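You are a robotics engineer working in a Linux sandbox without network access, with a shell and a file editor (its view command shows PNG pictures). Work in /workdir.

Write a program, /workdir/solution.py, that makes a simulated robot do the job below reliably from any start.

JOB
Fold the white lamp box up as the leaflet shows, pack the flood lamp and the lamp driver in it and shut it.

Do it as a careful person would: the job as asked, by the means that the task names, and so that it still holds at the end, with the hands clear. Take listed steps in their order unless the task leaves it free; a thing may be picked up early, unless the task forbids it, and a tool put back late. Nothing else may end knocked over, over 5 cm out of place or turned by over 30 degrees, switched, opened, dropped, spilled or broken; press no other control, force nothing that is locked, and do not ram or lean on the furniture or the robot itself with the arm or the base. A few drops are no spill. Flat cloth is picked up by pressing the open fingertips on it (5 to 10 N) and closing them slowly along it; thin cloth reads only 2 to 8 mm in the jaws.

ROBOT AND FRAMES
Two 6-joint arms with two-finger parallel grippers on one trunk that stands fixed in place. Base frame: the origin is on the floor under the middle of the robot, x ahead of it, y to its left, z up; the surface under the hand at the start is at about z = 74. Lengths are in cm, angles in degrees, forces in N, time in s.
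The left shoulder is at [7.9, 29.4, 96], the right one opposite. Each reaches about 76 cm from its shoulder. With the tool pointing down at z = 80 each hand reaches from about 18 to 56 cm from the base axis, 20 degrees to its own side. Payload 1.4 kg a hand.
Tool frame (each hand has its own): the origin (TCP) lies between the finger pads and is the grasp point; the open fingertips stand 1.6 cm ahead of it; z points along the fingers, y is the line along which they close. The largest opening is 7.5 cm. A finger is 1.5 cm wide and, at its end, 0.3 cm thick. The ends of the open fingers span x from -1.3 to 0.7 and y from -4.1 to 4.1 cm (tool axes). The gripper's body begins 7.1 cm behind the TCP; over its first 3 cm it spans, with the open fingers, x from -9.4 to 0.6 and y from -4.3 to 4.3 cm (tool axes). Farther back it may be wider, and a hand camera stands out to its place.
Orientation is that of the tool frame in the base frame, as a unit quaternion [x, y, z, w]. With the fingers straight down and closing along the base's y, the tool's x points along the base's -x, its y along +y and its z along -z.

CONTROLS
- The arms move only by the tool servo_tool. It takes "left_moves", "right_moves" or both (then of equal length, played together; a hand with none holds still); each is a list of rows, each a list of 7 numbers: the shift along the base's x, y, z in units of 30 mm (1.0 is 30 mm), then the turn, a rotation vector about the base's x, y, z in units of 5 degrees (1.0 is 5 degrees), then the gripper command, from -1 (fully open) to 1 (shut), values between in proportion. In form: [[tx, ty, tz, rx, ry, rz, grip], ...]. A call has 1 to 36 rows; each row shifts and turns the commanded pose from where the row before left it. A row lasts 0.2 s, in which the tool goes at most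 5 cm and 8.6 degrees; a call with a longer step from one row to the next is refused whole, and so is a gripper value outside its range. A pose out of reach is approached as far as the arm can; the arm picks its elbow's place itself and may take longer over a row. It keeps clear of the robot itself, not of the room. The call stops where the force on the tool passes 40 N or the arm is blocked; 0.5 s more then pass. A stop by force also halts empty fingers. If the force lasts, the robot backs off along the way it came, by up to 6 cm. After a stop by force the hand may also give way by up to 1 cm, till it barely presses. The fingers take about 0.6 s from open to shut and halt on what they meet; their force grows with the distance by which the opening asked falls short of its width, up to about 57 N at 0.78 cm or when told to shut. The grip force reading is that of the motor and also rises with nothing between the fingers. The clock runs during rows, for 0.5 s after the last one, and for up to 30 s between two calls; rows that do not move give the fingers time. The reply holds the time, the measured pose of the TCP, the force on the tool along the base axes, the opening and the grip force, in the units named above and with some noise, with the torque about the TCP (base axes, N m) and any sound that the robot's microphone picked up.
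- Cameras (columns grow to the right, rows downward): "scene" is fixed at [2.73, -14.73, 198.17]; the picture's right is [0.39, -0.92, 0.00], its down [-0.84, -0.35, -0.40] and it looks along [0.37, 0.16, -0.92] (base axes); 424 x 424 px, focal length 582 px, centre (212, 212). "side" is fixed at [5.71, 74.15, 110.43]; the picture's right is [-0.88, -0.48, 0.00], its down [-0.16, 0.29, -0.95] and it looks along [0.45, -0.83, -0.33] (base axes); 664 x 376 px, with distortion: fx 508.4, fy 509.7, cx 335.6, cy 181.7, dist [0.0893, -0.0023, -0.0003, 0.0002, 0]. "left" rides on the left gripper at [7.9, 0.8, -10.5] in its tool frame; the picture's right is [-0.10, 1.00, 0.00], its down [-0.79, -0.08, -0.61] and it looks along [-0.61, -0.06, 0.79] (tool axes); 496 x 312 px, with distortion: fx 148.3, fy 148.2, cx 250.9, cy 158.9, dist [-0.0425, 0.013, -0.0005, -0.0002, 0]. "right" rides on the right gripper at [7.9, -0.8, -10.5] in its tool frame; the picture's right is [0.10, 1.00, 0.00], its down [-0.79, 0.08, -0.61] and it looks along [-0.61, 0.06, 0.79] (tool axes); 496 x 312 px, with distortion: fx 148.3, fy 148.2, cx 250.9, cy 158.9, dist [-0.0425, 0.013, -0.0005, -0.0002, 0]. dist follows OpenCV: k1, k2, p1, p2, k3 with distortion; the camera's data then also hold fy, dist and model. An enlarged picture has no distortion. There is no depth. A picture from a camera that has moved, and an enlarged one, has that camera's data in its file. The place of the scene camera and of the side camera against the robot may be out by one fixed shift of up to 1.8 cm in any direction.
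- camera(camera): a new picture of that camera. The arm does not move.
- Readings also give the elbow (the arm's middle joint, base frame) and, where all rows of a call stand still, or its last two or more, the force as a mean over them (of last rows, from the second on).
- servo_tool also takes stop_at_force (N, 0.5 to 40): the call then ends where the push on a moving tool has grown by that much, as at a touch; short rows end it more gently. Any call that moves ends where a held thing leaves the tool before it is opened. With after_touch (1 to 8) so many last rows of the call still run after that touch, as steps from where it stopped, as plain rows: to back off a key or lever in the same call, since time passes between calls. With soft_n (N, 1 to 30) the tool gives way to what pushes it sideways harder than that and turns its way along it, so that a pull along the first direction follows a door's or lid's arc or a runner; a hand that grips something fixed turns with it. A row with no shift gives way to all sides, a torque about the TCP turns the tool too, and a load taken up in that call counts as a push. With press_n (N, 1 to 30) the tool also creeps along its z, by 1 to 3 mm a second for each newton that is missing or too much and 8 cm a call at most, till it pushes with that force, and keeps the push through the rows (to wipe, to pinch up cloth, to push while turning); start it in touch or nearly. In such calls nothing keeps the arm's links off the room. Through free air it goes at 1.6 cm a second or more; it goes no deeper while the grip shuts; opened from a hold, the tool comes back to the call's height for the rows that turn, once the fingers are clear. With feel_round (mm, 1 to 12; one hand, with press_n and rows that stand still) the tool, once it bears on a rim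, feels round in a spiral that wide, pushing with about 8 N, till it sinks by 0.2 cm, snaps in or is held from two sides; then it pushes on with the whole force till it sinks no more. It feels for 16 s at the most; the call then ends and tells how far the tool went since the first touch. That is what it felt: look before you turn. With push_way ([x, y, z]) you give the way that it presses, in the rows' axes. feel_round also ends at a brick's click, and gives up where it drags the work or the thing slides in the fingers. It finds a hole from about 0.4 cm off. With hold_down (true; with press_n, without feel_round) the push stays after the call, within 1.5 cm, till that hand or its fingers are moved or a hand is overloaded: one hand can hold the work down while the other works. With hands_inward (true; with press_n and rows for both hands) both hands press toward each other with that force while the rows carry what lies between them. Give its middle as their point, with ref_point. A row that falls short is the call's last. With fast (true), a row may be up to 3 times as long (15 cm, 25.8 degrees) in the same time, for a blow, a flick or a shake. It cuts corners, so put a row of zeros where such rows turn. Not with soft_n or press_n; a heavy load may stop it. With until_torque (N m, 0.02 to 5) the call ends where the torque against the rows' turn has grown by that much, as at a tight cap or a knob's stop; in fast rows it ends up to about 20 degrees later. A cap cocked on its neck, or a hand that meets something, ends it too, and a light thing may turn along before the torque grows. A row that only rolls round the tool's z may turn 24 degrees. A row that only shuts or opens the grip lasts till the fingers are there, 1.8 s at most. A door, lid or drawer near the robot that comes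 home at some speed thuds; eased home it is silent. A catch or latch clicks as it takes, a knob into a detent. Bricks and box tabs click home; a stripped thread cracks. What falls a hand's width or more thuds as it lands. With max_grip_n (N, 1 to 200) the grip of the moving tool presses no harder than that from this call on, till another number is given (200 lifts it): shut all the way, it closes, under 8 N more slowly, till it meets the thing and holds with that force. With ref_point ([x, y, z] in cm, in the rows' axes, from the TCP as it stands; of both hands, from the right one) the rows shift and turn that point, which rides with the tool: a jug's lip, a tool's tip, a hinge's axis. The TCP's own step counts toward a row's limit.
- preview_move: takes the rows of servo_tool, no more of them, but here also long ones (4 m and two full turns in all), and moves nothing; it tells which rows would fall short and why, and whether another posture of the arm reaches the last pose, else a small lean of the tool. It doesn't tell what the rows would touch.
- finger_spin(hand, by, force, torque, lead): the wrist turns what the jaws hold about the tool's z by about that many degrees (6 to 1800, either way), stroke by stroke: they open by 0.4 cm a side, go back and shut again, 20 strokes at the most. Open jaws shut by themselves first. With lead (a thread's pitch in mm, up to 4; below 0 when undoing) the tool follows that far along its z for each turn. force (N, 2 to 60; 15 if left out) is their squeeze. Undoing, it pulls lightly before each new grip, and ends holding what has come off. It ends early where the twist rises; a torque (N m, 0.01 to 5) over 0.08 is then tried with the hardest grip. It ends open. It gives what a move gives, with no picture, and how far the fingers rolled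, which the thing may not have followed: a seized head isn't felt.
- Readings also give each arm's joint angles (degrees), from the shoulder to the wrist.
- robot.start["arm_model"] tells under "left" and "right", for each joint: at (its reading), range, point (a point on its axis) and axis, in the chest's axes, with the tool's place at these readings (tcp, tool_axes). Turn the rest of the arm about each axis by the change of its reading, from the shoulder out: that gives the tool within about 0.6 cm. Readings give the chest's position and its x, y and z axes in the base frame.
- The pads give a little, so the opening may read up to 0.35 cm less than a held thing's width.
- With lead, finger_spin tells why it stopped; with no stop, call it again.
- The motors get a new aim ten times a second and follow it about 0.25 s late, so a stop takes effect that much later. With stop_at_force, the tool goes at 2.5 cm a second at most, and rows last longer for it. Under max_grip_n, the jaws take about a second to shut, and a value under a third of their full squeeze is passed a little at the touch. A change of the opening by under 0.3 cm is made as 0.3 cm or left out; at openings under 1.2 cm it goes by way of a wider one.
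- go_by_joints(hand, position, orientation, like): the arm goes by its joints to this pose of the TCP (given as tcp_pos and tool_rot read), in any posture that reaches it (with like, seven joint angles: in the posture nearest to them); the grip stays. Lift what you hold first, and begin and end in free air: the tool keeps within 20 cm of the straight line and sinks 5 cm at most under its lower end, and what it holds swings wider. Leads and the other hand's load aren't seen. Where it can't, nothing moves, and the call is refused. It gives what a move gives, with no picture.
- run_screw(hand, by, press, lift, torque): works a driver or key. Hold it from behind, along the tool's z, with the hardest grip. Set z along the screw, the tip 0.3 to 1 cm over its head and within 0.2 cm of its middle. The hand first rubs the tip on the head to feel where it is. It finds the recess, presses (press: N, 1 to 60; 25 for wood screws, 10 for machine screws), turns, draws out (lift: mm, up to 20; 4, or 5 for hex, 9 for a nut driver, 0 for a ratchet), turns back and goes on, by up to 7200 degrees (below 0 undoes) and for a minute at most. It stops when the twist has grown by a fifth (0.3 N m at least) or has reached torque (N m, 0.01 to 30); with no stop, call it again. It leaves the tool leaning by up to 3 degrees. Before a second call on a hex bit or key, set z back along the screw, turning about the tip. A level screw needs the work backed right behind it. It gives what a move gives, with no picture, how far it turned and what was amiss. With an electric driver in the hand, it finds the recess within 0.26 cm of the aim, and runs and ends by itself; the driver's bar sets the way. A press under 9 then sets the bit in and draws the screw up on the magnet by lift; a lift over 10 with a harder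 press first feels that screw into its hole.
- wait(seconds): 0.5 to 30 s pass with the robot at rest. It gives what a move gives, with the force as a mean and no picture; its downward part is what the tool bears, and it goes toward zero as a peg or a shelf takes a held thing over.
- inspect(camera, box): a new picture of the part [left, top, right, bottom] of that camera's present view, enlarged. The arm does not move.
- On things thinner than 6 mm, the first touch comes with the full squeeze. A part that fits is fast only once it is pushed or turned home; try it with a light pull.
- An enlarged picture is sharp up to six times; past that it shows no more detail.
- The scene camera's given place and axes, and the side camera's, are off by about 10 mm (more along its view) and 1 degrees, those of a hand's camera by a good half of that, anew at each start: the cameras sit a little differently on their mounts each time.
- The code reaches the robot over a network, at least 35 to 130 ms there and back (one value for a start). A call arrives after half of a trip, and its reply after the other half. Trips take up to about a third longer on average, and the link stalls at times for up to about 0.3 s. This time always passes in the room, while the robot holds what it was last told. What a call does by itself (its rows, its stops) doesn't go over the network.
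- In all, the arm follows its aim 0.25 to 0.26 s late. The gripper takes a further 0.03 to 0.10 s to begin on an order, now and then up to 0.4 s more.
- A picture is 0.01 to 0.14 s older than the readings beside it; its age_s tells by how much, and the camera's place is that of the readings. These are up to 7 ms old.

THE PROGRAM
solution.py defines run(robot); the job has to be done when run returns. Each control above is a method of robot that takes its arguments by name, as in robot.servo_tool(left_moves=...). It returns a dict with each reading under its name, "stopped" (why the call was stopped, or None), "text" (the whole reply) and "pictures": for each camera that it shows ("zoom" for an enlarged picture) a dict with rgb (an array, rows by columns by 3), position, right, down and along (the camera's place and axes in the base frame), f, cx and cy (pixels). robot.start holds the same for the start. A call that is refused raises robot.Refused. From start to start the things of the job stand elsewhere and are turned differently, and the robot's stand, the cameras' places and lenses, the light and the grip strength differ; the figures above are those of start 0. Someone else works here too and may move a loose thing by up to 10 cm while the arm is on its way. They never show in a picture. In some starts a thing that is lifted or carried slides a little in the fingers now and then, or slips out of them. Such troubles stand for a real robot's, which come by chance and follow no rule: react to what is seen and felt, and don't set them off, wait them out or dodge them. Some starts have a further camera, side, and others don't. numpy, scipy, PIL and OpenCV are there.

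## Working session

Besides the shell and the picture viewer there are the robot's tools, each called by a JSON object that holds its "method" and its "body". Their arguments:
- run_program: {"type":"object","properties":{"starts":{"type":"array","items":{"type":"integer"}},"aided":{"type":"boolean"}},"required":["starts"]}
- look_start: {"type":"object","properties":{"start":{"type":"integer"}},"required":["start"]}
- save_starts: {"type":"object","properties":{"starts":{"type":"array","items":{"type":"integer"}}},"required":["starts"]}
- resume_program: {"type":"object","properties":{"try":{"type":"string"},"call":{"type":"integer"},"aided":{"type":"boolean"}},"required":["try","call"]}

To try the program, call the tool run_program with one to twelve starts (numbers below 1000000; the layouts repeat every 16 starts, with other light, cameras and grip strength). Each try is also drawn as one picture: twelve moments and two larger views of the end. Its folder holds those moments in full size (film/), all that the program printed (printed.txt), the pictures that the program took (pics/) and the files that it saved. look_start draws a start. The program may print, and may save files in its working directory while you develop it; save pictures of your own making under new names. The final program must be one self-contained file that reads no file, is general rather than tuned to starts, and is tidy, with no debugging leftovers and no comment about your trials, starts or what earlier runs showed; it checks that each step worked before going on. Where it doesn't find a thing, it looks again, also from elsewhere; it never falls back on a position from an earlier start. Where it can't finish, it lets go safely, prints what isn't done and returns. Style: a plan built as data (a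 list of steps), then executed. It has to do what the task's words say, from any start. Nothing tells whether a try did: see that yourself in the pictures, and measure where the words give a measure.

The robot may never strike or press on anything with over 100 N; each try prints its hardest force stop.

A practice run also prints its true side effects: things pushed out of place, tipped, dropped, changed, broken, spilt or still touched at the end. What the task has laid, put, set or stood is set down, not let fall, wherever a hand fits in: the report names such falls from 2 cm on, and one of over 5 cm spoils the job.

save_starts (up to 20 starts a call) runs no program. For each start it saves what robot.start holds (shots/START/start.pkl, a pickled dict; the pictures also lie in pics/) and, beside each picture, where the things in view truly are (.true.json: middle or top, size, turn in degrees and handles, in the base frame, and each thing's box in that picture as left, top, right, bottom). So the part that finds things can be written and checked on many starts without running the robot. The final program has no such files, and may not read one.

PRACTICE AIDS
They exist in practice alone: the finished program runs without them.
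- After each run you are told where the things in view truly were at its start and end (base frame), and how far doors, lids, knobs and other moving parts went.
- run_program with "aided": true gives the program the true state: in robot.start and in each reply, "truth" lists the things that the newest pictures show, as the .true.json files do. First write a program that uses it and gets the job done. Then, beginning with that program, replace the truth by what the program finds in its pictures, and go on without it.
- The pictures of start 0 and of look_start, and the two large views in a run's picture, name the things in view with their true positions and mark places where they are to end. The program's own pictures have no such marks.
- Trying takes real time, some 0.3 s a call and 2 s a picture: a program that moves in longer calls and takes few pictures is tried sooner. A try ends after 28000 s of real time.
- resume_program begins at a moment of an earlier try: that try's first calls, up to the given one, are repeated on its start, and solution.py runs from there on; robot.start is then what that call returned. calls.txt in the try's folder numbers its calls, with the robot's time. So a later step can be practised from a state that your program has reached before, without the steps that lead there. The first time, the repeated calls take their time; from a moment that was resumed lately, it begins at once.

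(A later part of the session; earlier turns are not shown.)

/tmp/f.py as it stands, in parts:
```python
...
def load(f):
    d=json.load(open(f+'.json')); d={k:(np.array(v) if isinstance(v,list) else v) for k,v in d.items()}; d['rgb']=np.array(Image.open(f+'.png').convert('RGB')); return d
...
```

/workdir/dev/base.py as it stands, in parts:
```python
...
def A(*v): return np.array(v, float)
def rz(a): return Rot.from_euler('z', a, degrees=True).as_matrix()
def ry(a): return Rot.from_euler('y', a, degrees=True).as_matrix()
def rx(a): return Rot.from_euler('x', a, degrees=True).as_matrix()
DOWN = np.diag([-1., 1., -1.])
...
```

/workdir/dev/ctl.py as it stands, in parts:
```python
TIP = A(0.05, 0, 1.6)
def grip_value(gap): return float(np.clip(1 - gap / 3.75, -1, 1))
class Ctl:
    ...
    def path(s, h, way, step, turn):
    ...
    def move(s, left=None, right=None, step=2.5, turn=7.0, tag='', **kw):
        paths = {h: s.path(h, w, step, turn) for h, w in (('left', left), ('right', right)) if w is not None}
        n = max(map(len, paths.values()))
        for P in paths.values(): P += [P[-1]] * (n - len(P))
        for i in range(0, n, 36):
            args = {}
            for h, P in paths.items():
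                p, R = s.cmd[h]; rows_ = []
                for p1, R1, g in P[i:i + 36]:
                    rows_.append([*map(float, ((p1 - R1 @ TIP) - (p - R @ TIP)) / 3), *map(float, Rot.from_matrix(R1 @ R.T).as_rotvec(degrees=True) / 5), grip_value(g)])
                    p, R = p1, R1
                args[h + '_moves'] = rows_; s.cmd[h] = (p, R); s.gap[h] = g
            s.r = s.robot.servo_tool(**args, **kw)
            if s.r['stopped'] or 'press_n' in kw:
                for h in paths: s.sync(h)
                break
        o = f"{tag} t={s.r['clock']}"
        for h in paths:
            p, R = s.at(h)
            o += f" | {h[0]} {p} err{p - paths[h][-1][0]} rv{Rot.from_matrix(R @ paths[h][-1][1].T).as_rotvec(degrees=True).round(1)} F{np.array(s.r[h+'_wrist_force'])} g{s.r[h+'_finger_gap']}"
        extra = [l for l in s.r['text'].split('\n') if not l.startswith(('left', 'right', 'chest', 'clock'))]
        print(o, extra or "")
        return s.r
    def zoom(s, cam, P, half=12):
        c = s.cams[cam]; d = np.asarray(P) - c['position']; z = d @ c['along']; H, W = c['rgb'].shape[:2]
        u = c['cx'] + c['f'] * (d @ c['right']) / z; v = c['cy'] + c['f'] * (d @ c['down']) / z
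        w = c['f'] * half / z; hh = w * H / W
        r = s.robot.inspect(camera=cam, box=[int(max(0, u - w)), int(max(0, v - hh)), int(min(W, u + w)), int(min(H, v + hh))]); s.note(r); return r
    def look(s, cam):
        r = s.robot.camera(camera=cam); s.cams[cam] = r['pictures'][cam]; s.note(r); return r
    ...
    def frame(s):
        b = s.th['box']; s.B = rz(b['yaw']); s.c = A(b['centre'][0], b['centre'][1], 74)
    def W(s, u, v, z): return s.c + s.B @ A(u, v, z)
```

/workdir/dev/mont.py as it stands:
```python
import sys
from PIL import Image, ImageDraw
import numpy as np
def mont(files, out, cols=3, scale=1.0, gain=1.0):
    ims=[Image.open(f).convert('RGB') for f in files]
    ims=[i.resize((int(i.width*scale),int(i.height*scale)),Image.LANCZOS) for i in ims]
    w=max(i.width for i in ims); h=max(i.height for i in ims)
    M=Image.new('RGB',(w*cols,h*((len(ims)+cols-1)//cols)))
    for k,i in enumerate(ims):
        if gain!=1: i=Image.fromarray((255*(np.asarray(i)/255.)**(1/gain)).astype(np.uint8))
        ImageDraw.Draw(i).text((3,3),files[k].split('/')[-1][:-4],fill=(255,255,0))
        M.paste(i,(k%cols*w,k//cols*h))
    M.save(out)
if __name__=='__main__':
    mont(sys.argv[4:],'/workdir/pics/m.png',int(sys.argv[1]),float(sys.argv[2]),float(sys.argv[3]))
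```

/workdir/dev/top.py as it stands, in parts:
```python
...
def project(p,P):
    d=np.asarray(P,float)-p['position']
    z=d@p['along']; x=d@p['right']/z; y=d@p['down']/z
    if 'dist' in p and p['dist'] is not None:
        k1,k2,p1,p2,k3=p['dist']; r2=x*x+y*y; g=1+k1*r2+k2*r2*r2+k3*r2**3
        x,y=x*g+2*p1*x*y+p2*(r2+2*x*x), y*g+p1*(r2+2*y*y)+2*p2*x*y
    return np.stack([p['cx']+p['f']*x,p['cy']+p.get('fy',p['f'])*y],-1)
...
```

{"method": "run_program", "body": {"starts": [6], "aided": true}}

```text
start 6: the program ran to its end; ended at 93 s after 42 calls; force stops 0; side effects: none; picture: runs/005_start6/film.png
truly, at the start (base frame, cm): white lamp box middle [36.3, -8.8, 74.1], turned -78.0 degrees; flood lamp middle [45.5, 28.2, 75.2], turned -37.0 degrees; white lamp box inside top [36.7, -8.8, 74.2], turned -78.0 degrees; lamp driver middle [42.7, -39.7, 74.9], turned -148.0 degrees; red plug middle [37.2, 54.6, 74.6], turned -90.0 degrees; red lead middle [27.9, 56.9, 74.3]; red plug middle [37.2, 59.3, 74.6], turned -90.0 degrees; white lamp box right inner wall middle [40.0, -26.8, 74.1], turned to -0.0 degrees (shut 90.0, open 0.0); white lamp box right front ear middle [30.6, -20.8, 74.1], turned to -0.0 degrees (shut 90.0, open 0.0); white lamp box right wall top middle [39.3, -23.6, 74.1], turned to -0.0 degrees (shut 90.0, open 0.0); white lamp box right outer wall middle [38.7, -20.3, 74.1], turned to -0.0 degrees (shut 90.0, open 0.0); white lamp box left inner wall middle [32.6, 9.1, 74.1], turned to -0.0 degrees (shut 90.0, open 0.0); white lamp box left wall top middle [33.3, 5.9, 74.1], turned to -0.0 degrees (shut 90.0, open 0.0); white lamp box front wall middle [28.3, -10.5, 74.1], turned to 0.0 degrees (shut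 90.0, open 0.0); white lamp box right back ear middle [46.3, -17.6, 74.1], turned to 0.0 degrees (shut 90.0, open 0.0)
truly, at the end (base frame, cm): white lamp box middle [36.3, -8.8, 74.1], turned -78.0 degrees; flood lamp middle [45.5, 28.2, 75.2], turned -37.0 degrees; white lamp box inside top [36.7, -8.8, 74.2], turned -78.0 degrees; lamp driver middle [42.7, -39.7, 74.9], turned -148.0 degrees; white lamp box right outer wall middle [38.7, -20.3, 74.1], turned to -0.0 degrees (shut 90.0, open 0.0); white lamp box right back ear middle [46.3, -17.6, 74.1], turned to 0.0 degrees (shut 90.0, open 0.0); white lamp box back wall middle [44.3, -7.2, 74.1], turned to -0.0 degrees (shut 90.0, open 0.0); white lamp box right wall top middle [39.3, -23.6, 74.1], turned to -0.0 degrees (shut 90.0, open 0.0); white lamp box right front ear middle [30.6, -20.8, 74.1], turned to -0.0 degrees (shut 90.0, open 0.0); white lamp box left front ear middle [26.3, -0.1, 74.1], turned to -0.0 degrees (shut 90.0, open 0.0); white lamp box right inner wall middle [40.0, -26.8, 74.1], turned to -0.0 degrees (shut 90.0, open 0.0); white lamp box front wall middle [28.3, -10.5, 74.1], turned to 0.0 degrees (shut 90.0, open 0.0); white lamp box right lid wing middle [54.3, -15.4, 74.1], turned to 0.0 degrees (shut 90.0, open 0.0); white lamp box lid middle [52.2, -5.6, 74.1], turned to -0.0 degrees (shut 90.0, open 0.0); white lamp box left outer wall middle [33.9, 2.6, 74.1], turned to -0.0 degrees (shut 90.0, open 0.0); white lamp box left back ear middle [42.0, 3.1, 74.1], turned to 0.0 degrees (shut 90.0, open 0.0)
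truly, parts that move: white lamp box right inner wall turns from 90 (shut) to 0 (open) degrees: -0 at the start, -0 to -0 on the way, -0 at the end; white lamp box right front ear turns from 90 (shut) to 0 (open) degrees: -0 at the start, -0 to -0 on the way, -0 at the end; white lamp box right wall top turns from 90 (shut) to 0 (open) degrees: -0 at the start, -0 to -0 on the way, -0 at the end; white lamp box right outer wall turns from 90 (shut) to 0 (open) degrees: -0 at the start, -0 to -0 on the way, -0 at the end; white lamp box left inner wall turns from 90 (shut) to 0 (open) degrees: -0 at the start, -0 to -0 on the way, -0 at the end; white lamp box left wall top turns from 90 (shut) to 0 (open) degrees: -0 at the start, -0 to -0 on the way, -0 at the end; white lamp box front wall turns from 90 (shut) to 0 (open) degrees: 0 at the start, 0 to 0 on the way, 0 at the end; white lamp box right back ear turns from 90 (shut) to 0 (open) degrees: 0 at the start, 0 to 0 on the way, 0 at the end
0 | l [26.6  -4.27 79.49] err[-0.63  0.33  6.99] rv[-0.2  0.3  0.3] F[-0.8  1.5  0.9] g0.0 
   T {} [([36.3, -8.8, 74.1], -78.0, 0)]
 t=12.5 | l [26.73 -4.35 80.56] err[-0.5   0.24  5.56] rv[ 0.5  0.5 -0.1] F[-0.3  0.5 -0.5] g0.0 
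   T {} [([36.3, -8.8, 74.1], -78.0, 0)]
 t=13.7 | l [26.64 -4.09 81.37] err[-0.59  0.5   4.87] rv[1.6 1.  0. ] F[-0.6  0.1 -1.7] g0.0 
   T {} [([36.3, -8.8, 74.1], -78.0, 0)]
 t=14.8 | l [26.44 -4.16 82.45] err[-0.29  0.54  4.95] rv[ 1.6  1.1 -0.1] F[ 0.5  0.6 -1.1] g0.0 
   T {} [([36.3, -8.8, 74.1], -78.0, 0)]
 t=16.4 | l [21.82 -6.09 83.09] err[-0.03 -0.35  5.59] rv[ 0.5  0.8 -0.6] F[ 0.9 -1.5  0.2] g0.0 
   T {} [([36.3, -8.8, 74.1], -78.0, 0)]
push -9 t=19.6 | l [25.74 -4.67 82.56] err[-0.51  0.13  5.56] rv[0.6 0.6 0.1] F[ 0.1  0.1 -0.7] g0.0 
   T {} [([36.3, -8.8, 74.1], -78.0, 0)]
back t=21.1 | l [21.8  -5.87 82.97] err[-0.05 -0.14  5.47] rv[ 0.6  0.7 -0.7] F[ 0.4 -1.7 -0.4] g0.0 
   T {} [([36.3, -8.8, 74.1], -78.0, 0)]
push -7 t=24.6 | l [27.69 -4.23 82.68] err[-0.51  0.15  5.68] rv[0.4 0.4 0.3] F[ 0.   0.6 -0.4] g0.0 
   T {} [([36.3, -8.8, 74.1], -78.0, 0)]
back t=26.3 | l [21.88 -6.15 82.91] err[ 0.03 -0.41  5.41] rv[ 0.4  0.7 -0.8] F[ 1.1 -1.4 -0.4] g0.0 
   T {} [([36.3, -8.8, 74.1], -78.0, 0)]
push -5.5 t=30.2 | l [29.34 -4.09 83.14] err[-0.33 -0.01  6.14] rv[-0.2  0.   0.3] F[-0.1  0.2  0.4] g0.0 
   T {} [([36.3, -8.8, 74.1], -78.0, 0)]
back t=32.0 | l [21.71 -6.07 82.99] err[-0.14 -0.33  5.49] rv[ 0.5  0.8 -0.8] F[ 0.3 -1.9 -0.4] g0.0 
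   T {} [([36.3, -8.8, 74.1], -78.0, 0)]
push -4 t=36.1 | l [31.08 -4.04 83.89] err[-0.06 -0.27  6.89] rv[-0.9 -0.6  0.4] F[-1.2  1.7  0.3] g0.0 
   T {} [([36.3, -8.8, 74.1], -78.0, 0)]
back t=38.1 | l [21.79 -5.97 83.12] err[-0.06 -0.23  5.62] rv[ 0.4  0.7 -0.8] F[-0.2 -2.4 -0.8] g0.0 
   T {} [([36.3, -8.8, 74.1], -78.0, 0)]
push -2.5 t=42.6 | l [32.56 -3.6  83.86] err[-0.05 -0.15  6.86] rv[-1.  -0.9  0.4] F[-1.5  2.2  0.3] g0.0 
   T {} [([36.3, -8.8, 74.1], -78.0, 0)]
back t=44.9 | l [22.   -6.11 83.03] err[ 0.15 -0.37  5.53] rv[ 0.4  0.7 -0.8] F[ 1.1 -2.  -0.6] g0.0 
   T {} [([36.3, -8.8, 74.1], -78.0, 0)]
push -1 t=49.5 | l [34.12 -3.42 83.96] err[ 0.04 -0.28  6.96] rv[-0.9 -0.9  0.4] F[-1.   2.2 -0.4] g0.0 
   T {} [([36.3, -8.8, 74.1], -78.0, 0)]
back t=52.0 | l [21.96 -6.21 82.92] err[ 0.11 -0.48  5.42] rv[ 0.6  0.7 -0.8] F[ 1.1 -2.3 -0.9] g0.0 
   T {} [([36.3, -8.8, 74.1], -78.0, 0)]
   T {} [([36.3, -8.8, 74.1], -78.0, 0)]
   T {} [([36.3, -8.8, 74.1], -78.0, 0)]
```

```bash
cd /workdir; head -8 runs/005_start6/printed.txt; python3 dev/mont.py 3 0.8 1.6 $(ls runs/005_start6/film/*.png | sed -n '2p;3p;5p')
```

```text
 t=4.6 | l [21.62 -5.97 86.15] err[-0.22 -0.23  0.15] rv[-1.5  0.7  1. ] F[-1.1  1.5 -1.4] g0.0 | r [ 39.49 -15.46  86.2 ] err[-0.22 -0.22  0.2 ] rv[-0.7 -0.3  0.4] F[-2.  -0.4 -0.3] g0.0 
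 t=5.8 | l [21.69 -5.87 79.76] err[-0.16 -0.13  3.76] rv[-0.3  0.5  0.3] F[ 0.4 -0.1  1. ] g0.0 | r [ 39.76 -15.36  80.12] err[ 0.05 -0.13  7.12] rv[-0.6 -0.1  0.3] F[-0.6 -0.1  0.7] g0.0 
hold t=7.5 | r [ 40.08 -14.45  77.4 ] err[0.37 0.78 4.4 ] rv[-0.4 -1.2  0.4] F[0.4 0.4 0.9] g0.0 
 t=8.8 | l [21.79 -6.16 79.7 ] err[-0.06 -0.42  7.2 ] rv[-0.9  0.3  0.4] F[-0.2 -0.3 -0.2] g0.0 
 t=11.0 | l [26.6  -4.27 79.49] err[-0.63  0.33  6.99] rv[-0.2  0.3  0.3] F[-0.8  1.5  0.9] g0.0 
   T {} [([36.3, -8.8, 74.1], -78.0, 0)]
 t=12.5 | l [26.73 -4.35 80.56] err[-0.5   0.24  5.56] rv[ 0.5  0.5 -0.1] F[-0.3  0.5 -0.5] g0.0 
   T {} [([36.3, -8.8, 74.1], -78.0, 0)]
```

View /workdir/pics/m.png

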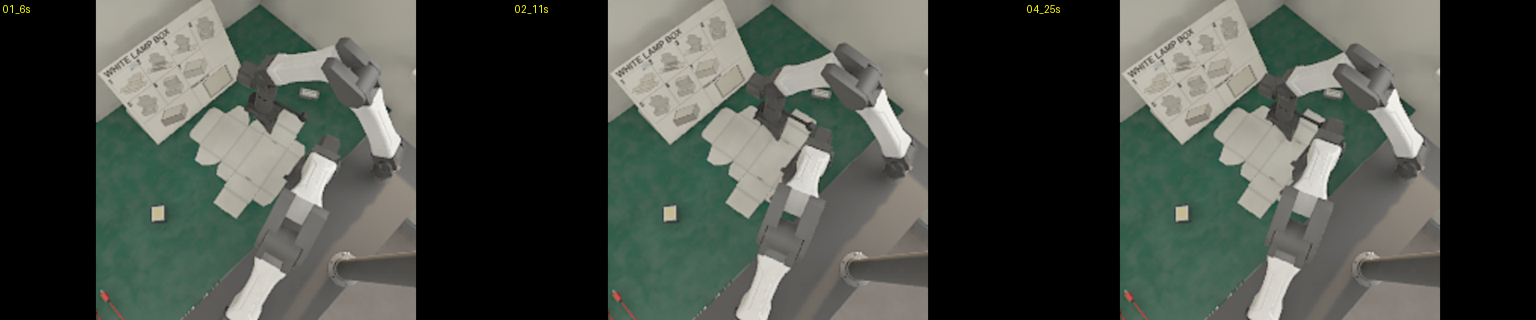

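```bash
cd /workdir; sed -i "s/if not l.startswith(('left', 'right', 'chest', 'clock'))\]/if not l.startswith(('left_', 'right_', 'chest', 'clock')) and 'joints allow' not in l]/" dev/ctl.py
cat >> dev/ctl.py <<'EOF'
    def preview(s, left=None, right=None):
        args = {}
        for h, way in (('left', left), ('right', right)):
            if way is None: continue
            p, R = s.cmd[h]; rows_ = []
            for p1, R1, g in way:
                rows_.append([*map(float, ((p1 - R1 @ TIP) - (p - R @ TIP)) / 3), *map(float, Rot.from_matrix(R1 @ R.T).as_rotvec(degrees=True) / 5), grip_value(g)])
                p, R = p1, R1
            args[h + '_moves'] = rows_
        return s.robot.preview_move(**args)
EOF
cat > dev/e4.py <<'EOF'
def run(robot):
    c = Ctl(robot); c.frame(); W = c.W; B = c.B
    RR = B @ ry(20) @ rz(90) @ DOWN
    RL = B @ rx(15) @ DOWN
    print(c.preview(left=[(W(-6, -13.5, 12), RL, 0), (W(-6, -13.5, 0), RL, 0)]))
    print(c.preview(right=[(W(7, 2, 12), RR, 0), (W(7, 2, 0), RR, 0)]))
    print(c.preview(left=[(W(-6, -13.5, 12), RL, 0), (W(-6, -13.5, 0), RL, 0)], right=[(W(7, 2, 12), RR, 0), (W(7, 2, 0), RR, 0)]))
    for yaw in (0, -90):
        for x in (28, 25, 22, 19):
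            print(yaw, x, c.preview(left=[(A(35, 5, 80), rz(yaw) @ DOWN, 0), (A(35, 5, 74), rz(yaw) @ DOWN, 0), (A(x, 5, 74), rz(yaw) @ DOWN, 0)])['text'])
    for d in (12, 10, 8, 6, 4):
        print(d, c.preview(left=[(A(35, 15, 80), DOWN, 0), (A(35, d / 2, 76), DOWN, 0)], right=[(A(35, -15, 80), DOWN, 0), (A(35, -d / 2, 76), DOWN, 0)])['text'])
    print(' ' * 2000)
EOF
cat dev/base.py dev/kin.py dev/ctl.py dev/e4.py > solution.py
cat > /tmp/p.py <<'EOF'
import sys; sys.path.insert(0,'dev')
from top import *
S=6; xs=np.arange(30,-25,-1/S); ys=np.arange(55,-55,-1/S); X,Y=np.meshgrid(xs,ys,indexing='ij'); ims=[]
for s in (5,9,10,6):
    p=pickle.load(open(f'shots/{s}/start.pkl','rb'))['pictures']['scene']; uv=project(p,np.stack([X,Y,X*0+89.3],-1)).astype(np.float32)
    im=np.clip(cv2.remap(p['rgb'],uv[...,0],uv[...,1],1)*1.6,0,255).astype(np.uint8)
    for x in range(-20,30,10):
        for y in range(-50,51,10): cv2.circle(im,(int((55-y)*S),int((30-x)*S)),2,(255,255,0) if x and y else (255,0,0),-1)
    ims.append(im)
Image.fromarray(np.vstack([np.hstack(ims[:2]),np.hstack(ims[2:])])).save('pics/m.png')
EOF
python3 /tmp/p.py
```

```text
(no output)
```

{"method": "run_program", "body": {"starts": [6], "aided": true}}

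```text
start 6: the program ran to its end; ended at 1 s after 16 calls; force stops 0; side effects: none; picture: runs/006_start6/film.png
truly, at the start (base frame, cm): white lamp box middle [36.3, -8.8, 74.1], turned -78.0 degrees; flood lamp middle [45.5, 28.2, 75.2], turned -37.0 degrees; white lamp box inside top [36.7, -8.8, 74.2], turned -78.0 degrees; lamp driver middle [42.7, -39.7, 74.9], turned -148.0 degrees; red plug middle [37.2, 54.6, 74.6], turned -90.0 degrees; red lead middle [27.9, 56.9, 74.3]; red plug middle [37.2, 59.3, 74.6], turned -90.0 degrees; white lamp box right inner wall middle [40.0, -26.8, 74.1], turned to -0.0 degrees (shut 90.0, open 0.0); white lamp box right front ear middle [30.6, -20.8, 74.1], turned to -0.0 degrees (shut 90.0, open 0.0); white lamp box right wall top middle [39.3, -23.6, 74.1], turned to -0.0 degrees (shut 90.0, open 0.0); white lamp box right outer wall middle [38.7, -20.3, 74.1], turned to -0.0 degrees (shut 90.0, open 0.0); white lamp box left inner wall middle [32.6, 9.1, 74.1], turned to -0.0 degrees (shut 90.0, open 0.0); white lamp box left wall top middle [33.3, 5.9, 74.1], turned to -0.0 degrees (shut 90.0, open 0.0); white lamp box front wall middle [28.3, -10.5, 74.1], turned to 0.0 degrees (shut 90.0, open 0.0); white lamp box right back ear middle [46.3, -17.6, 74.1], turned to 0.0 degrees (shut 90.0, open 0.0)
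truly, at the end (base frame, cm): white lamp box middle [36.3, -8.8, 74.1], turned -78.0 degrees; flood lamp middle [45.5, 28.2, 75.2], turned -37.0 degrees; white lamp box inside top [36.7, -8.8, 74.2], turned -78.0 degrees; lamp driver middle [42.7, -39.7, 74.9], turned -148.0 degrees; red plug middle [37.2, 54.6, 74.6], turned -90.0 degrees; red lead middle [27.9, 56.9, 74.3]; red plug middle [37.2, 59.3, 74.6], turned -90.0 degrees; white lamp box right inner wall middle [40.0, -26.8, 74.1], turned to -0.0 degrees (shut 90.0, open 0.0); white lamp box right front ear middle [30.6, -20.8, 74.1], turned to -0.0 degrees (shut 90.0, open 0.0); white lamp box right wall top middle [39.3, -23.6, 74.1], turned to -0.0 degrees (shut 90.0, open 0.0); white lamp box right outer wall middle [38.7, -20.3, 74.1], turned to -0.0 degrees (shut 90.0, open 0.0); white lamp box left inner wall middle [32.6, 9.1, 74.1], turned to -0.0 degrees (shut 90.0, open 0.0); white lamp box left wall top middle [33.3, 5.9, 74.1], turned to -0.0 degrees (shut 90.0, open 0.0); white lamp box front wall middle [28.3, -10.5, 74.1], turned to 0.0 degrees (shut 90.0, open 0.0); white lamp box right back ear middle [46.3, -17.6, 74.1], turned to 0.0 degrees (shut 90.0, open 0.0)
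truly, parts that move: white lamp box right inner wall turns from 90 (shut) to 0 (open) degrees: -0 at the start, -0 to -0 on the way, -0 at the end; white lamp box right front ear turns from 90 (shut) to 0 (open) degrees: -0 at the start, -0 to -0 on the way, -0 at the end; white lamp box right wall top turns from 90 (shut) to 0 (open) degrees: -0 at the start, -0 to -0 on the way, -0 at the end; white lamp box right outer wall turns from 90 (shut) to 0 (open) degrees: -0 at the start, -0 to -0 on the way, -0 at the end; white lamp box left inner wall turns from 90 (shut) to 0 (open) degrees: -0 at the start, -0 to -0 on the way, -0 at the end; white lamp box left wall top turns from 90 (shut) to 0 (open) degrees: -0 at the start, -0 to -0 on the way, -0 at the end; white lamp box front wall turns from 90 (shut) to 0 (open) degrees: 0 at the start, 0 to 0 on the way, 0 at the end; white lamp box right back ear turns from 90 (shut) to 0 (open) degrees: 0 at the start, 0 to 0 on the way, 0 at the end
hand would fall short: row 2 (row 2: the arm would meet the other arm; short by 3.0 cm and 0.0 degrees; another posture of the arm reaches the last pose)
6 every row is in reach
4 left hand would fall short: row 2 (row 2: the arm would meet the other arm; short by 6.3 cm and 0.0 degrees; another posture of the arm reaches the last pose)
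right hand would fall short: row 2 (row 2: the arm would meet the other arm; short by 5.5 cm and 0.0 degrees; another posture of the arm reaches the last pose)
```

```bash
cd /workdir; cat runs/006_start6/printed.txt | cut -c1-700
```

```text
{'stopped': None, 'text': "left hand would fall short: row 2 (row 2: the arm would meet the robot's body; short by 9.7 cm and 0.0 degrees; no clear posture reaches the last pose from here; it does with the tool turned by [-6.0, 29.0, 0.0] degrees about the base axes)", 'left hand would fall short': "row 2 (row 2: the arm would meet the robot's body; short by 9.7 cm and 0.0 degrees; no clear posture reaches the last pose from here; it does with the tool turned by [-6.0, 29.0, 0.0] degrees about the base axes)", 'truth': [{'name': 'white lamp box', 'centre': [36.3, -8.8, 74.1], 'size': [17.1, 10.2, 0.2], 'yaw': -78.0, 'tilt': 0, 'foot_top_z': [74.0, 74.2]}, {'name': 'flood lamp', 'centre': [45
{'stopped': None, 'text': 'every row is in reach', 'every row is in reach': '', 'truth': [{'name': 'white lamp box', 'centre': [36.3, -8.8, 74.1], 'size': [17.1, 10.2, 0.2], 'yaw': -78.0, 'tilt': 0, 'foot_top_z': [74.0, 74.2]}, {'name': 'flood lamp', 'centre': [45.5, 28.2, 75.2], 'size': [5.6, 5.0, 2.4], 'yaw': -37.0, 'tilt': 0, 'foot_top_z': [74.0, 76.4]}, {'name': 'white lamp box inside', 'top': [36.7, -8.8, 74.2], 'size': [13.2, 7.6], 'yaw': -78.0}, {'name': 'lamp driver', 'centre': [42.7, -39.7, 74.9], 'size': [7.0, 3.2, 1.8], 'yaw': -148.0, 'tilt': 0, 'foot_top_z': [74.0, 75.8]}, {'name': 'red plug', 'centre': [37.2, 54.6, 74.6], 'size': [1.3, 1.3, 4.6], 'yaw': -90.0, 'tilt': 90, 'foot_
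{'stopped': None, 'text': "left hand would fall short: row 2 (row 2: the arm would meet the robot's body; short by 9.7 cm and 0.0 degrees; no clear posture reaches the last pose from here; it does with the tool turned by [-6.0, 29.0, 0.0] degrees about the base axes)", 'left hand would fall short': "row 2 (row 2: the arm would meet the robot's body; short by 9.7 cm and 0.0 degrees; no clear posture reaches the last pose from here; it does with the tool turned by [-6.0, 29.0, 0.0] degrees about the base axes)", 'truth': [{'name': 'white lamp box', 'centre': [36.3, -8.8, 74.1], 'size': [17.1, 10.2, 0.2], 'yaw': -78.0, 'tilt': 0, 'foot_top_z': [74.0, 74.2]}, {'name': 'flood lamp', 'centre': [45
0 28 every row is in reach
0 25 every row is in reach
0 22 every row is in reach
0 19 every row is in reach
-90 28 every row is in reach
-90 25 every row is in reach
-90 22 left hand would fall short: row 3 (row 3: the arm would meet the robot's body; short by 1.0 cm and 0.0 degrees; no clear posture reaches the last pose from here; it does with the tool turned by [0.0, 15.0, 0.0] degrees about the base axes)
-90 19 left hand would fall short: row 3 (row 3: the arm would meet the robot's body; short by 4.0 cm and 0.0 degrees; no clear posture reaches the last pose from here)
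12 left hand would fall short: row 2 (row 2: the arm would meet the other arm; short by 2.4 cm and 0.0 degrees; another posture of the arm reaches the last pose)
right hand would fall short: row 2 (row 2: the arm would meet the other arm; short by 1.2 cm and 0.0 degrees; another posture of the arm reaches the last pose)
10 left hand would fall short: row 2 (row 2: the arm would meet the other arm; short by 3.4 cm and 0.0 degrees; another posture of the arm reaches the last pose)
right hand would fall short: row 2 (row 2: the arm would meet the other arm; short by 2.3 cm and 0.0 degrees; another posture of the arm reaches the last pose)
8 left hand would fall short: row 2 (row 2: the arm would meet the other arm; short by 3.1 cm and 0.0 degrees; another posture of the arm reaches the last pose)
right hand would fall short: row 2 (row 2: the arm would meet the other arm; short by 3.0 cm and 0.0 degrees; another posture of the arm reaches the last pose)
6 every row is in reach
4 left hand would fall short: row 2 (row 2: the arm would meet the other arm; short by 6.3 cm and 0.0 degrees; another posture of the arm reaches the last pose)
right hand would fall short: row 2 (row 2: the arm would meet the other arm; short by 5.5 cm and 0.0 degrees; another posture of the arm reaches the last pose)
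                                                                                                                                                                                                                                                                                                                                                                                                                                                                                                                                                                                                                                                                                                                            
```

View /workdir/pics/m.png

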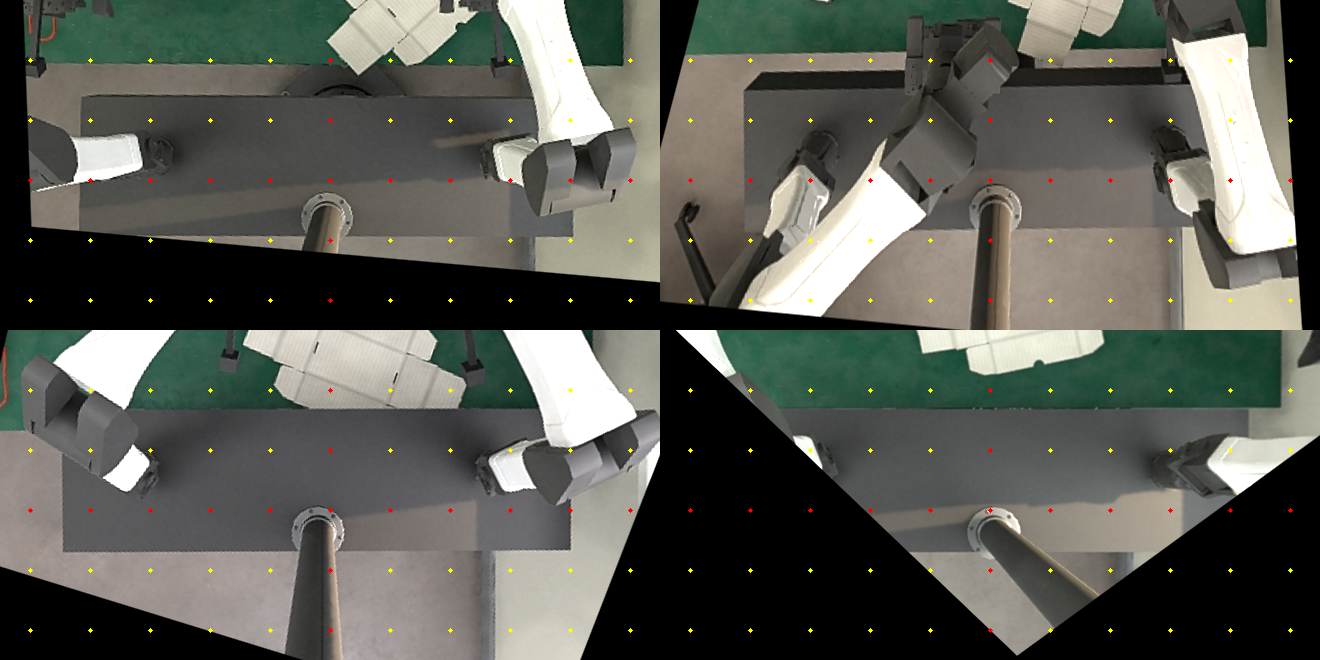

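```bash
cd /workdir
cat > dev/e3.py <<'EOF'
def run(robot):
    c = Ctl(robot); c.frame(); W = c.W; B = c.B
    RH = B @ rx(-25) @ DOWN
    RL = B @ rx(20) @ DOWN
    U = -3
    c.move(right=[(W(U, -13.5, 12), RL, 0)], left=[(W(-3, 3.5, 12), RH, 0)])
    c.move(right=[(W(U, -13.5, 2), RL, 0)], left=[(W(-3, 3.5, -1), RH, 0)])
    c.move(left=[(None,)] * 6, press_n=12, hold_down=True, tag='hold')
    c.move(right=[(W(U, -13.5, -1.5),)], step=1)
    c.move(right=[(W(U, -8.0, -1.5),)], step=0.7)
    Z = lambda: c.zoom('right', None)
    def Z(): c.look('right')
    Z()
    for v, z in ((-8, 1), (-8, 2.5), (-8.5, 3.5), (-13.5, 3.5)):
        c.move(right=[(W(U, v, z),)], step=0.7); Z()
    for v in (-9, -7, -5.5, -4, -2.5, -1):
        c.move(right=[(W(U, -13.5, -1),), (W(U, -11, -0.5),), (W(U, -9.5, 2),), (W(U, v, 3),)], step=1, tag=f'push {v}')
        Z()
        c.move(right=[(W(U, -13.5, 3.5),)], step=1.5, tag='back')
        Z()
    robot.wait(seconds=10)
    Z()
    robot.wait(seconds=30)
    Z()
    print(' ' * 1500)
EOF
cat dev/base.py dev/kin.py dev/ctl.py dev/e3.py > solution.py
```

```text
(no output)
```

{"method": "run_program", "body": {"starts": [0], "aided": true}}

```text
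start 0: the program ran to its end; ended at 92 s after 42 calls; force stops 0; side effects: sales box is still touched; picture: runs/007_start0/film.png
truly, at the start (base frame, cm): white lamp box middle [44.1, 5.0, 74.1], turned -27.0 degrees; flood lamp middle [42.2, 34.8, 75.2], turned 115.0 degrees; white lamp box inside top [44.3, 5.4, 74.2], turned -27.0 degrees; lamp driver middle [49.5, -24.1, 74.9], turned 42.0 degrees; white lamp box left back ear middle [38.3, 16.9, 74.1], turned to 0.0 degrees (shut 90.0, open 0.0); white lamp box left lid wing middle [42.5, 24.2, 74.1], turned to 0.0 degrees (shut 90.0, open 0.0); white lamp box left inner wall middle [27.8, 13.2, 74.1], turned to -0.0 degrees (shut 90.0, open 0.0); white lamp box left wall top middle [30.7, 11.8, 74.1], turned to -0.0 degrees (shut 90.0, open 0.0); white lamp box left outer wall middle [33.7, 10.3, 74.1], turned to -0.0 degrees (shut 90.0, open 0.0); white lamp box front wall middle [40.4, -2.3, 74.1], turned to 0.0 degrees (shut 90.0, open 0.0); white lamp box left front ear middle [31.1, 2.6, 74.1], turned to -0.0 degrees (shut 90.0, open 0.0); white lamp box back wall middle [47.8, 12.4, 74.1], turned to -0.0 degrees (shut 90.0, open 0.0); white lamp box lid middle [51.4, 19.6, 74.1], turned to -0.0 degrees (shut 90.0, open 0.0); white lamp box right front ear middle [50.0, -6.9, 74.1], turned to -0.0 degrees (shut 90.0, open 0.0); white lamp box tuck flap middle [54.9, 26.5, 74.1], turned to -0.0 degrees (shut 90.0, open 0.0); white lamp box right outer wall middle [54.6, -0.2, 74.1], turned to -0.0 degrees (shut 90.0, open 0.0)
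truly, at the end (base frame, cm): white lamp box middle [44.1, 4.7, 74.1], turned -26.0 degrees; flood lamp middle [42.2, 34.8, 75.2], turned 115.0 degrees; white lamp box inside top [44.3, 5.1, 74.2], turned -26.0 degrees; lamp driver middle [49.5, -24.1, 74.9], turned 42.0 degrees; white lamp box back wall middle [47.7, 12.1, 74.1], turned to 0.0 degrees (shut 90.0, open 0.0); white lamp box front wall middle [40.5, -2.6, 74.1], turned to -0.0 degrees (shut 90.0, open 0.0); white lamp box left back ear middle [38.2, 16.6, 74.1], turned to 0.0 degrees (shut 90.0, open 0.0); white lamp box left outer wall middle [33.6, 9.9, 74.1], turned to 0.0 degrees (shut 90.0, open 0.0); white lamp box left front ear middle [31.0, 2.2, 74.1], turned to 0.0 degrees (shut 90.0, open 0.0); white lamp box lid middle [51.3, 19.3, 74.1], turned to -0.0 degrees (shut 90.0, open 0.0); white lamp box left wall top middle [30.6, 11.4, 74.1], turned to -0.0 degrees (shut 90.0, open 0.0); white lamp box left lid wing middle [42.3, 23.9, 74.1], turned to 0.0 degrees (shut 90.0, open 0.0); white lamp box right back ear middle [57.1, 7.2, 74.1], turned to 0.0 degrees (shut 90.0, open 0.0); white lamp box right outer wall middle [54.6, -0.5, 74.1], turned to 0.0 degrees (shut 90.0, open 0.0); white lamp box right front ear middle [50.0, -7.2, 74.1], turned to -0.0 degrees (shut 90.0, open 0.0); white lamp box left inner wall middle [27.7, 12.9, 74.1], turned to -0.0 degrees (shut 90.0, open 0.0)
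truly, parts that move: white lamp box left back ear turns from 90 (shut) to 0 (open) degrees: 0 at the start, 0 to 0 on the way, 0 at the end; white lamp box left lid wing turns from 90 (shut) to 0 (open) degrees: 0 at the start, 0 to 0 on the way, 0 at the end; white lamp box left inner wall turns from 90 (shut) to 0 (open) degrees: -0 at the start, -0 to -0 on the way, -0 at the end; white lamp box left wall top turns from 90 (shut) to 0 (open) degrees: -0 at the start, -0 to -0 on the way, -0 at the end; white lamp box left outer wall turns from 90 (shut) to 0 (open) degrees: -0 at the start, -0 to -0 on the way, 0 at the end; white lamp box front wall turns from 90 (shut) to 0 (open) degrees: 0 at the start, 0 to 0 on the way, -0 at the end; white lamp box left front ear turns from 90 (shut) to 0 (open) degrees: -0 at the start, -0 to -0 on the way, 0 at the end; white lamp box back wall turns from 90 (shut) to 0 (open) degrees: -0 at the start, -0 to -0 on the way, 0 at the end
.5] F[ 1.1  1.2 -0.2] g0.0 
   T {} [([44.1, 4.9, 74.1], -27.0, 0)]
push -4 t=34.7 | r [39.98  2.85 77.68] err[0.37 0.05 0.68] rv[ 1.3 -1.1  0.6] F[-1.2 -0.8  0.5] g0.0 
   T {} [([44.1, 4.9, 74.1], -27.0, 0)]
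back t=36.7 | r [34.95 -5.86 76.67] err[-0.35 -0.19 -0.83] rv[-1.3  1.4 -0.5] F[ 1.9  1.  -0.9] g0.0 
   T {} [([44.1, 4.9, 74.1], -27.0, 0)]
push -2.5 t=41.2 | r [40.56  4.15 77.65] err[0.26 0.01 0.65] rv[ 1.3 -1.1  0.6] F[-1.5 -1.7  0.7] g0.0 
   T {} [([44.1, 4.9, 74.1], -27.0, 0)]
back t=43.4 | r [35.04 -5.96 76.53] err[-0.26 -0.29 -0.97] rv[-1.4  1.5 -0.5] F[0.9 0.8 0.4] g0.0 
   T {} [([44.1, 4.9, 74.1], -27.0, 0)]
push -1 t=48.1 | r [41.47  5.52 77.73] err[0.5  0.05 0.73] rv[ 1.4 -1.3  0.5] F[-0.5 -1.5  1.3] g0.0 
   T {} [([44.1, 4.9, 74.1], -27.0, 0)]
back t=50.5 | r [35.14 -5.92 76.52] err[-0.16 -0.25 -0.98] rv[-1.4  1.5 -0.5] F[ 0.3  1.6 -0.8] g0.0 
   T {} [([44.1, 4.9, 74.1], -26.0, 0)]
   T {} [([44.1, 4.8, 74.1], -26.0, 0)]
   T {} [([44.1, 4.7, 74.1], -26.0, 0)]
```

```bash
cd /workdir; cat runs/007_start0/printed.txt | cut -c1-250;  python3 dev/mont.py 4 0.7 1.6 $(ls runs/007_start0/pics/0*right.png | sed -n '2,17p')
```

```text
 t=2.0 | l [43.54  9.8  86.1 ] err[0.52 0.32 0.1 ] rv[ 1.3 -1.5  1.3] F[-1.8  1.4 -0.9] g0.0 | r [35.34 -5.7  86.3 ] err[ 0.04 -0.04  0.3 ] rv[-0.6 -0.4  0.7] F[1.1 0.2 1.3] g0.0 
 t=3.8 | l [43.17  9.64 74.26] err[0.16 0.16 1.26] rv[ 0.8 -0.   0.6] F[-1.1  1.   2.4] g0.0 | r [35.49 -5.55 76.43] err[0.19 0.11 0.43] rv[-0.2 -0.8  0.6] F[1.1 0.7 0.5] g0.0 
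hold t=5.5 | l [43.16  9.53 74.14] err[0.15 0.05 1.14] rv[ 0.8 -0.   0.6] F[0.7 3.4 9.9] g0.0 
 t=6.9 | r [35.42 -5.47 74.04] err[0.12 0.2  1.54] rv[0.7 0.  0.6] F[-1.6 -3.5  8.1] g0.0 
 t=9.1 | r [35.41 -5.14 74.04] err[-2.38 -4.37  1.54] rv[-6.3  6.  -0. ] F[ -5.1 -14.2  21.2] g0.0 
   T {} [([44.1, 5.0, 74.1], -27.0, 0)]
 t=10.6 | r [37.33 -1.35 75.03] err[-0.46 -0.58  0.03] rv[-1.1  0.2  0.6] F[-0.3 -1.3  0.4] g0.0 
   T {} [([44.1, 5.0, 74.1], -27.0, 0)]
 t=11.8 | r [37.31 -1.38 75.2 ] err[-0.48 -0.62 -1.3 ] rv[-1.3  0.7  0.4] F[ 0.   0.1 -0.9] g0.0 
   T {} [([44.1, 5.0, 74.1], -27.0, 0)]
 t=12.9 | r [37.53 -1.35 76.42] err[-0.04 -0.14 -1.08] rv[-0.7  0.1  0.3] F[ 0.5 -0.1 -0.2] g0.0 
   T {} [([44.1, 5.0, 74.1], -27.0, 0)]
 t=15.1 | r [35.01 -5.79 76.66] err[-0.28 -0.12 -0.84] rv[-1.1  1.2 -0.3] F[ 0.9  0.4 -1.4] g0.0 
   T {} [([44.1, 5.0, 74.1], -27.0, 0)]
push -9 t=18.4 | r [36.92 -2.17 75.94] err[-0.42 -0.52 -1.06] rv[-0.2  1.   0.4] F[ 0.   0.4 -1. ] g0.0 
   T {} [([44.1, 5.0, 74.1], -27.0, 0)]
back t=19.8 | r [35.01 -5.82 76.63] err[-0.29 -0.15 -0.87] rv[-1.1  1.4 -0.4] F[ 1.1  0.8 -1. ] g0.0 
   T {} [([44.1, 5.0, 74.1], -27.0, 0)]
push -7 t=23.3 | r [38.64  0.2  77.66] err[0.39 0.07 0.66] rv[ 1.4 -1.3  0.6] F[-1.3 -1.   1. ] g0.0 
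   T {} [([44.1, 5.0, 74.1], -27.0, 0)]
back t=24.9 | r [34.92 -5.92 76.64] err[-0.38 -0.25 -0.86] rv[-1.3  1.4 -0.5] F[ 0.2  1.  -0.5] g0.0 
   T {} [([44.1, 4.9, 74.1], -27.0, 0)]
push -5.5 t=28.8 | r [39.18  1.54 77.64] err[0.25 0.08 0.64] rv[ 1.4 -1.1  0.6] F[-2.5 -1.  -0.1] g0.0 
   T {} [([44.1, 4.9, 74.1], -27.0, 0)]
back t=30.6 | r [34.92 -5.93 76.6 ] err[-0.38 -0.26 -0.9 ] rv[-1.3  1.4 -0.5] F[ 1.1  1.2 -0.2] g0.0 
   T {} [([44.1, 4.9, 74.1], -27.0, 0)]
push -4 t=34.7 | r [39.98  2.85 77.68] err[0.37 0.05 0.68] rv[ 1.3 -1.1  0.6] F[-1.2 -0.8  0.5] g0.0 
   T {} [([44.1, 4.9, 74.1], -27.0, 0)]
back t=36.7 | r [34.95 -5.86 76.67] err[-0.35 -0.19 -0.83] rv[-1.3  1.4 -0.5] F[ 1.9  1.  -0.9] g0.0 
   T {} [([44.1, 4.9, 74.1], -27.0, 0)]
push -2.5 t=41.2 | r [40.56  4.15 77.65] err[0.26 0.01 0.65] rv[ 1.3 -1.1  0.6] F[-1.5 -1.7  0.7] g0.0 
   T {} [([44.1, 4.9, 74.1], -27.0, 0)]
back t=43.4 | r [35.04 -5.96 76.53] err[-0.26 -0.29 -0.97] rv[-1.4  1.5 -0.5] F[0.9 0.8 0.4] g0.0 
   T {} [([44.1, 4.9, 74.1], -27.0, 0)]
push -1 t=48.1 | r [41.47  5.52 77.73] err[0.5  0.05 0.73] rv[ 1.4 -1.3  0.5] F[-0.5 -1.5  1.3] g0.0 
   T {} [([44.1, 4.9, 74.1], -27.0, 0)]
back t=50.5 | r [35.14 -5.92 76.52] err[-0.16 -0.25 -0.98] rv[-1.4  1.5 -0.5] F[ 0.3  1.6 -0.8] g0.0 
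   T {} [([44.1, 4.9, 74.1], -26.0, 0)]
   T {} [([44.1, 4.8, 74.1], -26.0, 0)]
   T {} [([44.1, 4.7, 74.1], -26.0, 0)]
                                                                                                                                                                                                                                                          
```

View /workdir/pics/m.png

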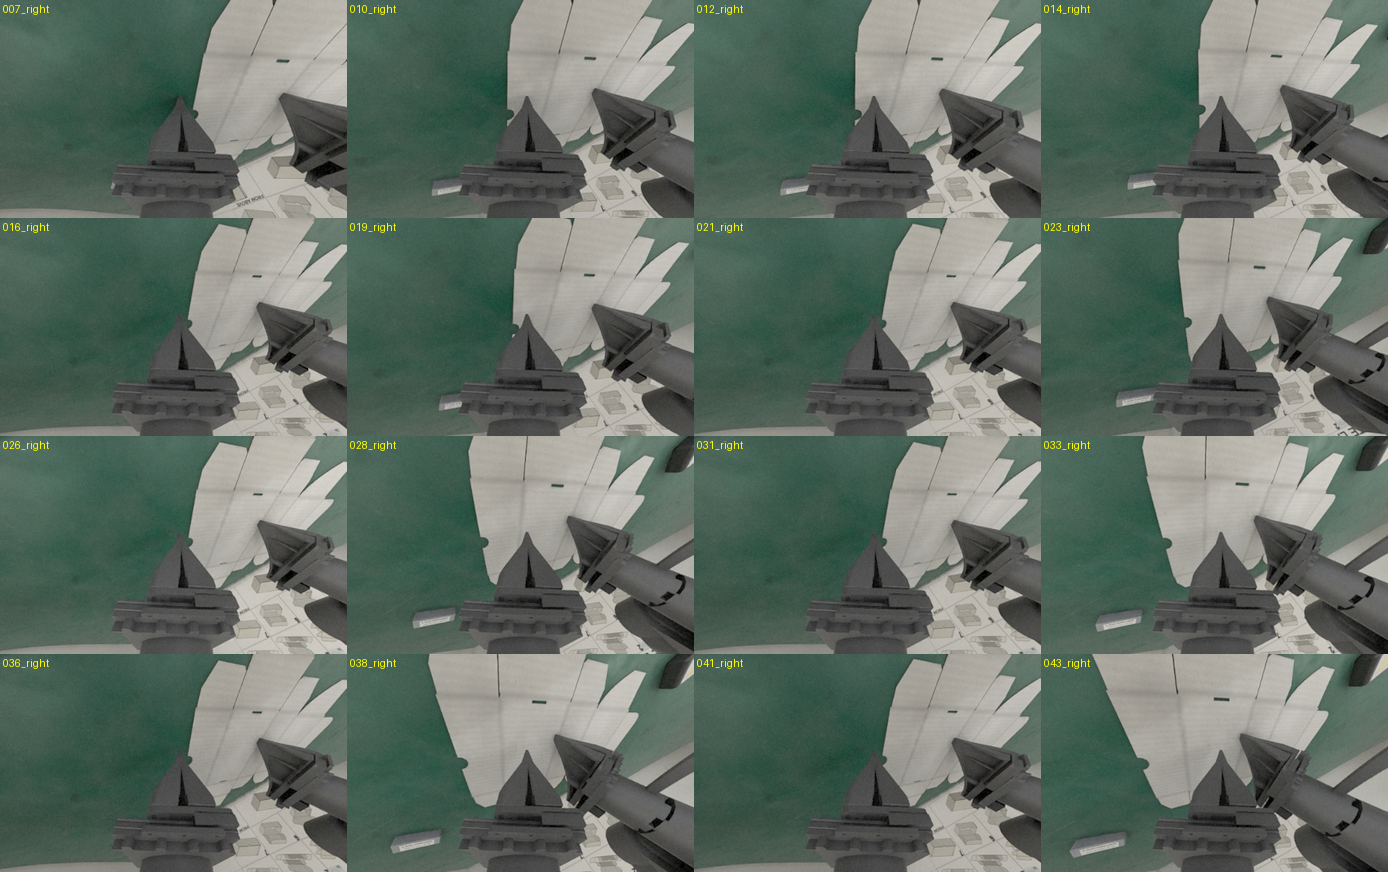

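```bash
cd /workdir; cat > dev/e3.py <<'EOF'
def run(robot):
    c = Ctl(robot); c.frame(); W = c.W; B = c.B
    RH = B @ rx(-30) @ DOWN
    RL = B @ DOWN
    U = -3
    def Z(): c.look('right')
    c.move(right=[(W(U, -12.5, 12), RL, 0)], left=[(W(-3, 3.5, 12), RH, 0)])
    c.move(right=[(W(U, -12.5, 1), RL, 0)], left=[(W(-3, 3.5, -1), RH, 0)])
    c.move(left=[(None,)] * 6, press_n=12, hold_down=True, tag='hold')
    c.move(right=[(W(U, -12.5, -0.7),)], step=0.5)
    for v in (-11.5, -10.5, -9.5, -8.5):
        c.move(right=[(W(U, v, -0.6),)], step=0.5)
    Z()
    for v, z in ((-8.5, 1), (-8.5, 2), (-8.5, 3), (-8.5, 4), (-13.5, 4)):
        c.move(right=[(W(U, v, z),)], step=0.7); Z()
    for v in (-9, -7, -5.5, -4, -2.5, -1):
        c.move(right=[(W(U, -13.5, 0),), (W(U, -11, 0.5),), (W(U, -9.5, 2),), (W(U, v, 3),)], step=1, tag=f'push {v}')
        Z()
        c.move(right=[(W(U, -13.5, 3.5),)], step=1.5, tag='back')
        Z()
    robot.wait(seconds=10)
    Z()
    robot.wait(seconds=30)
    Z()
    print(' ' * 1500)
EOF
cat dev/base.py dev/kin.py dev/ctl.py dev/e3.py > solution.py
```

```text
(no output)
```

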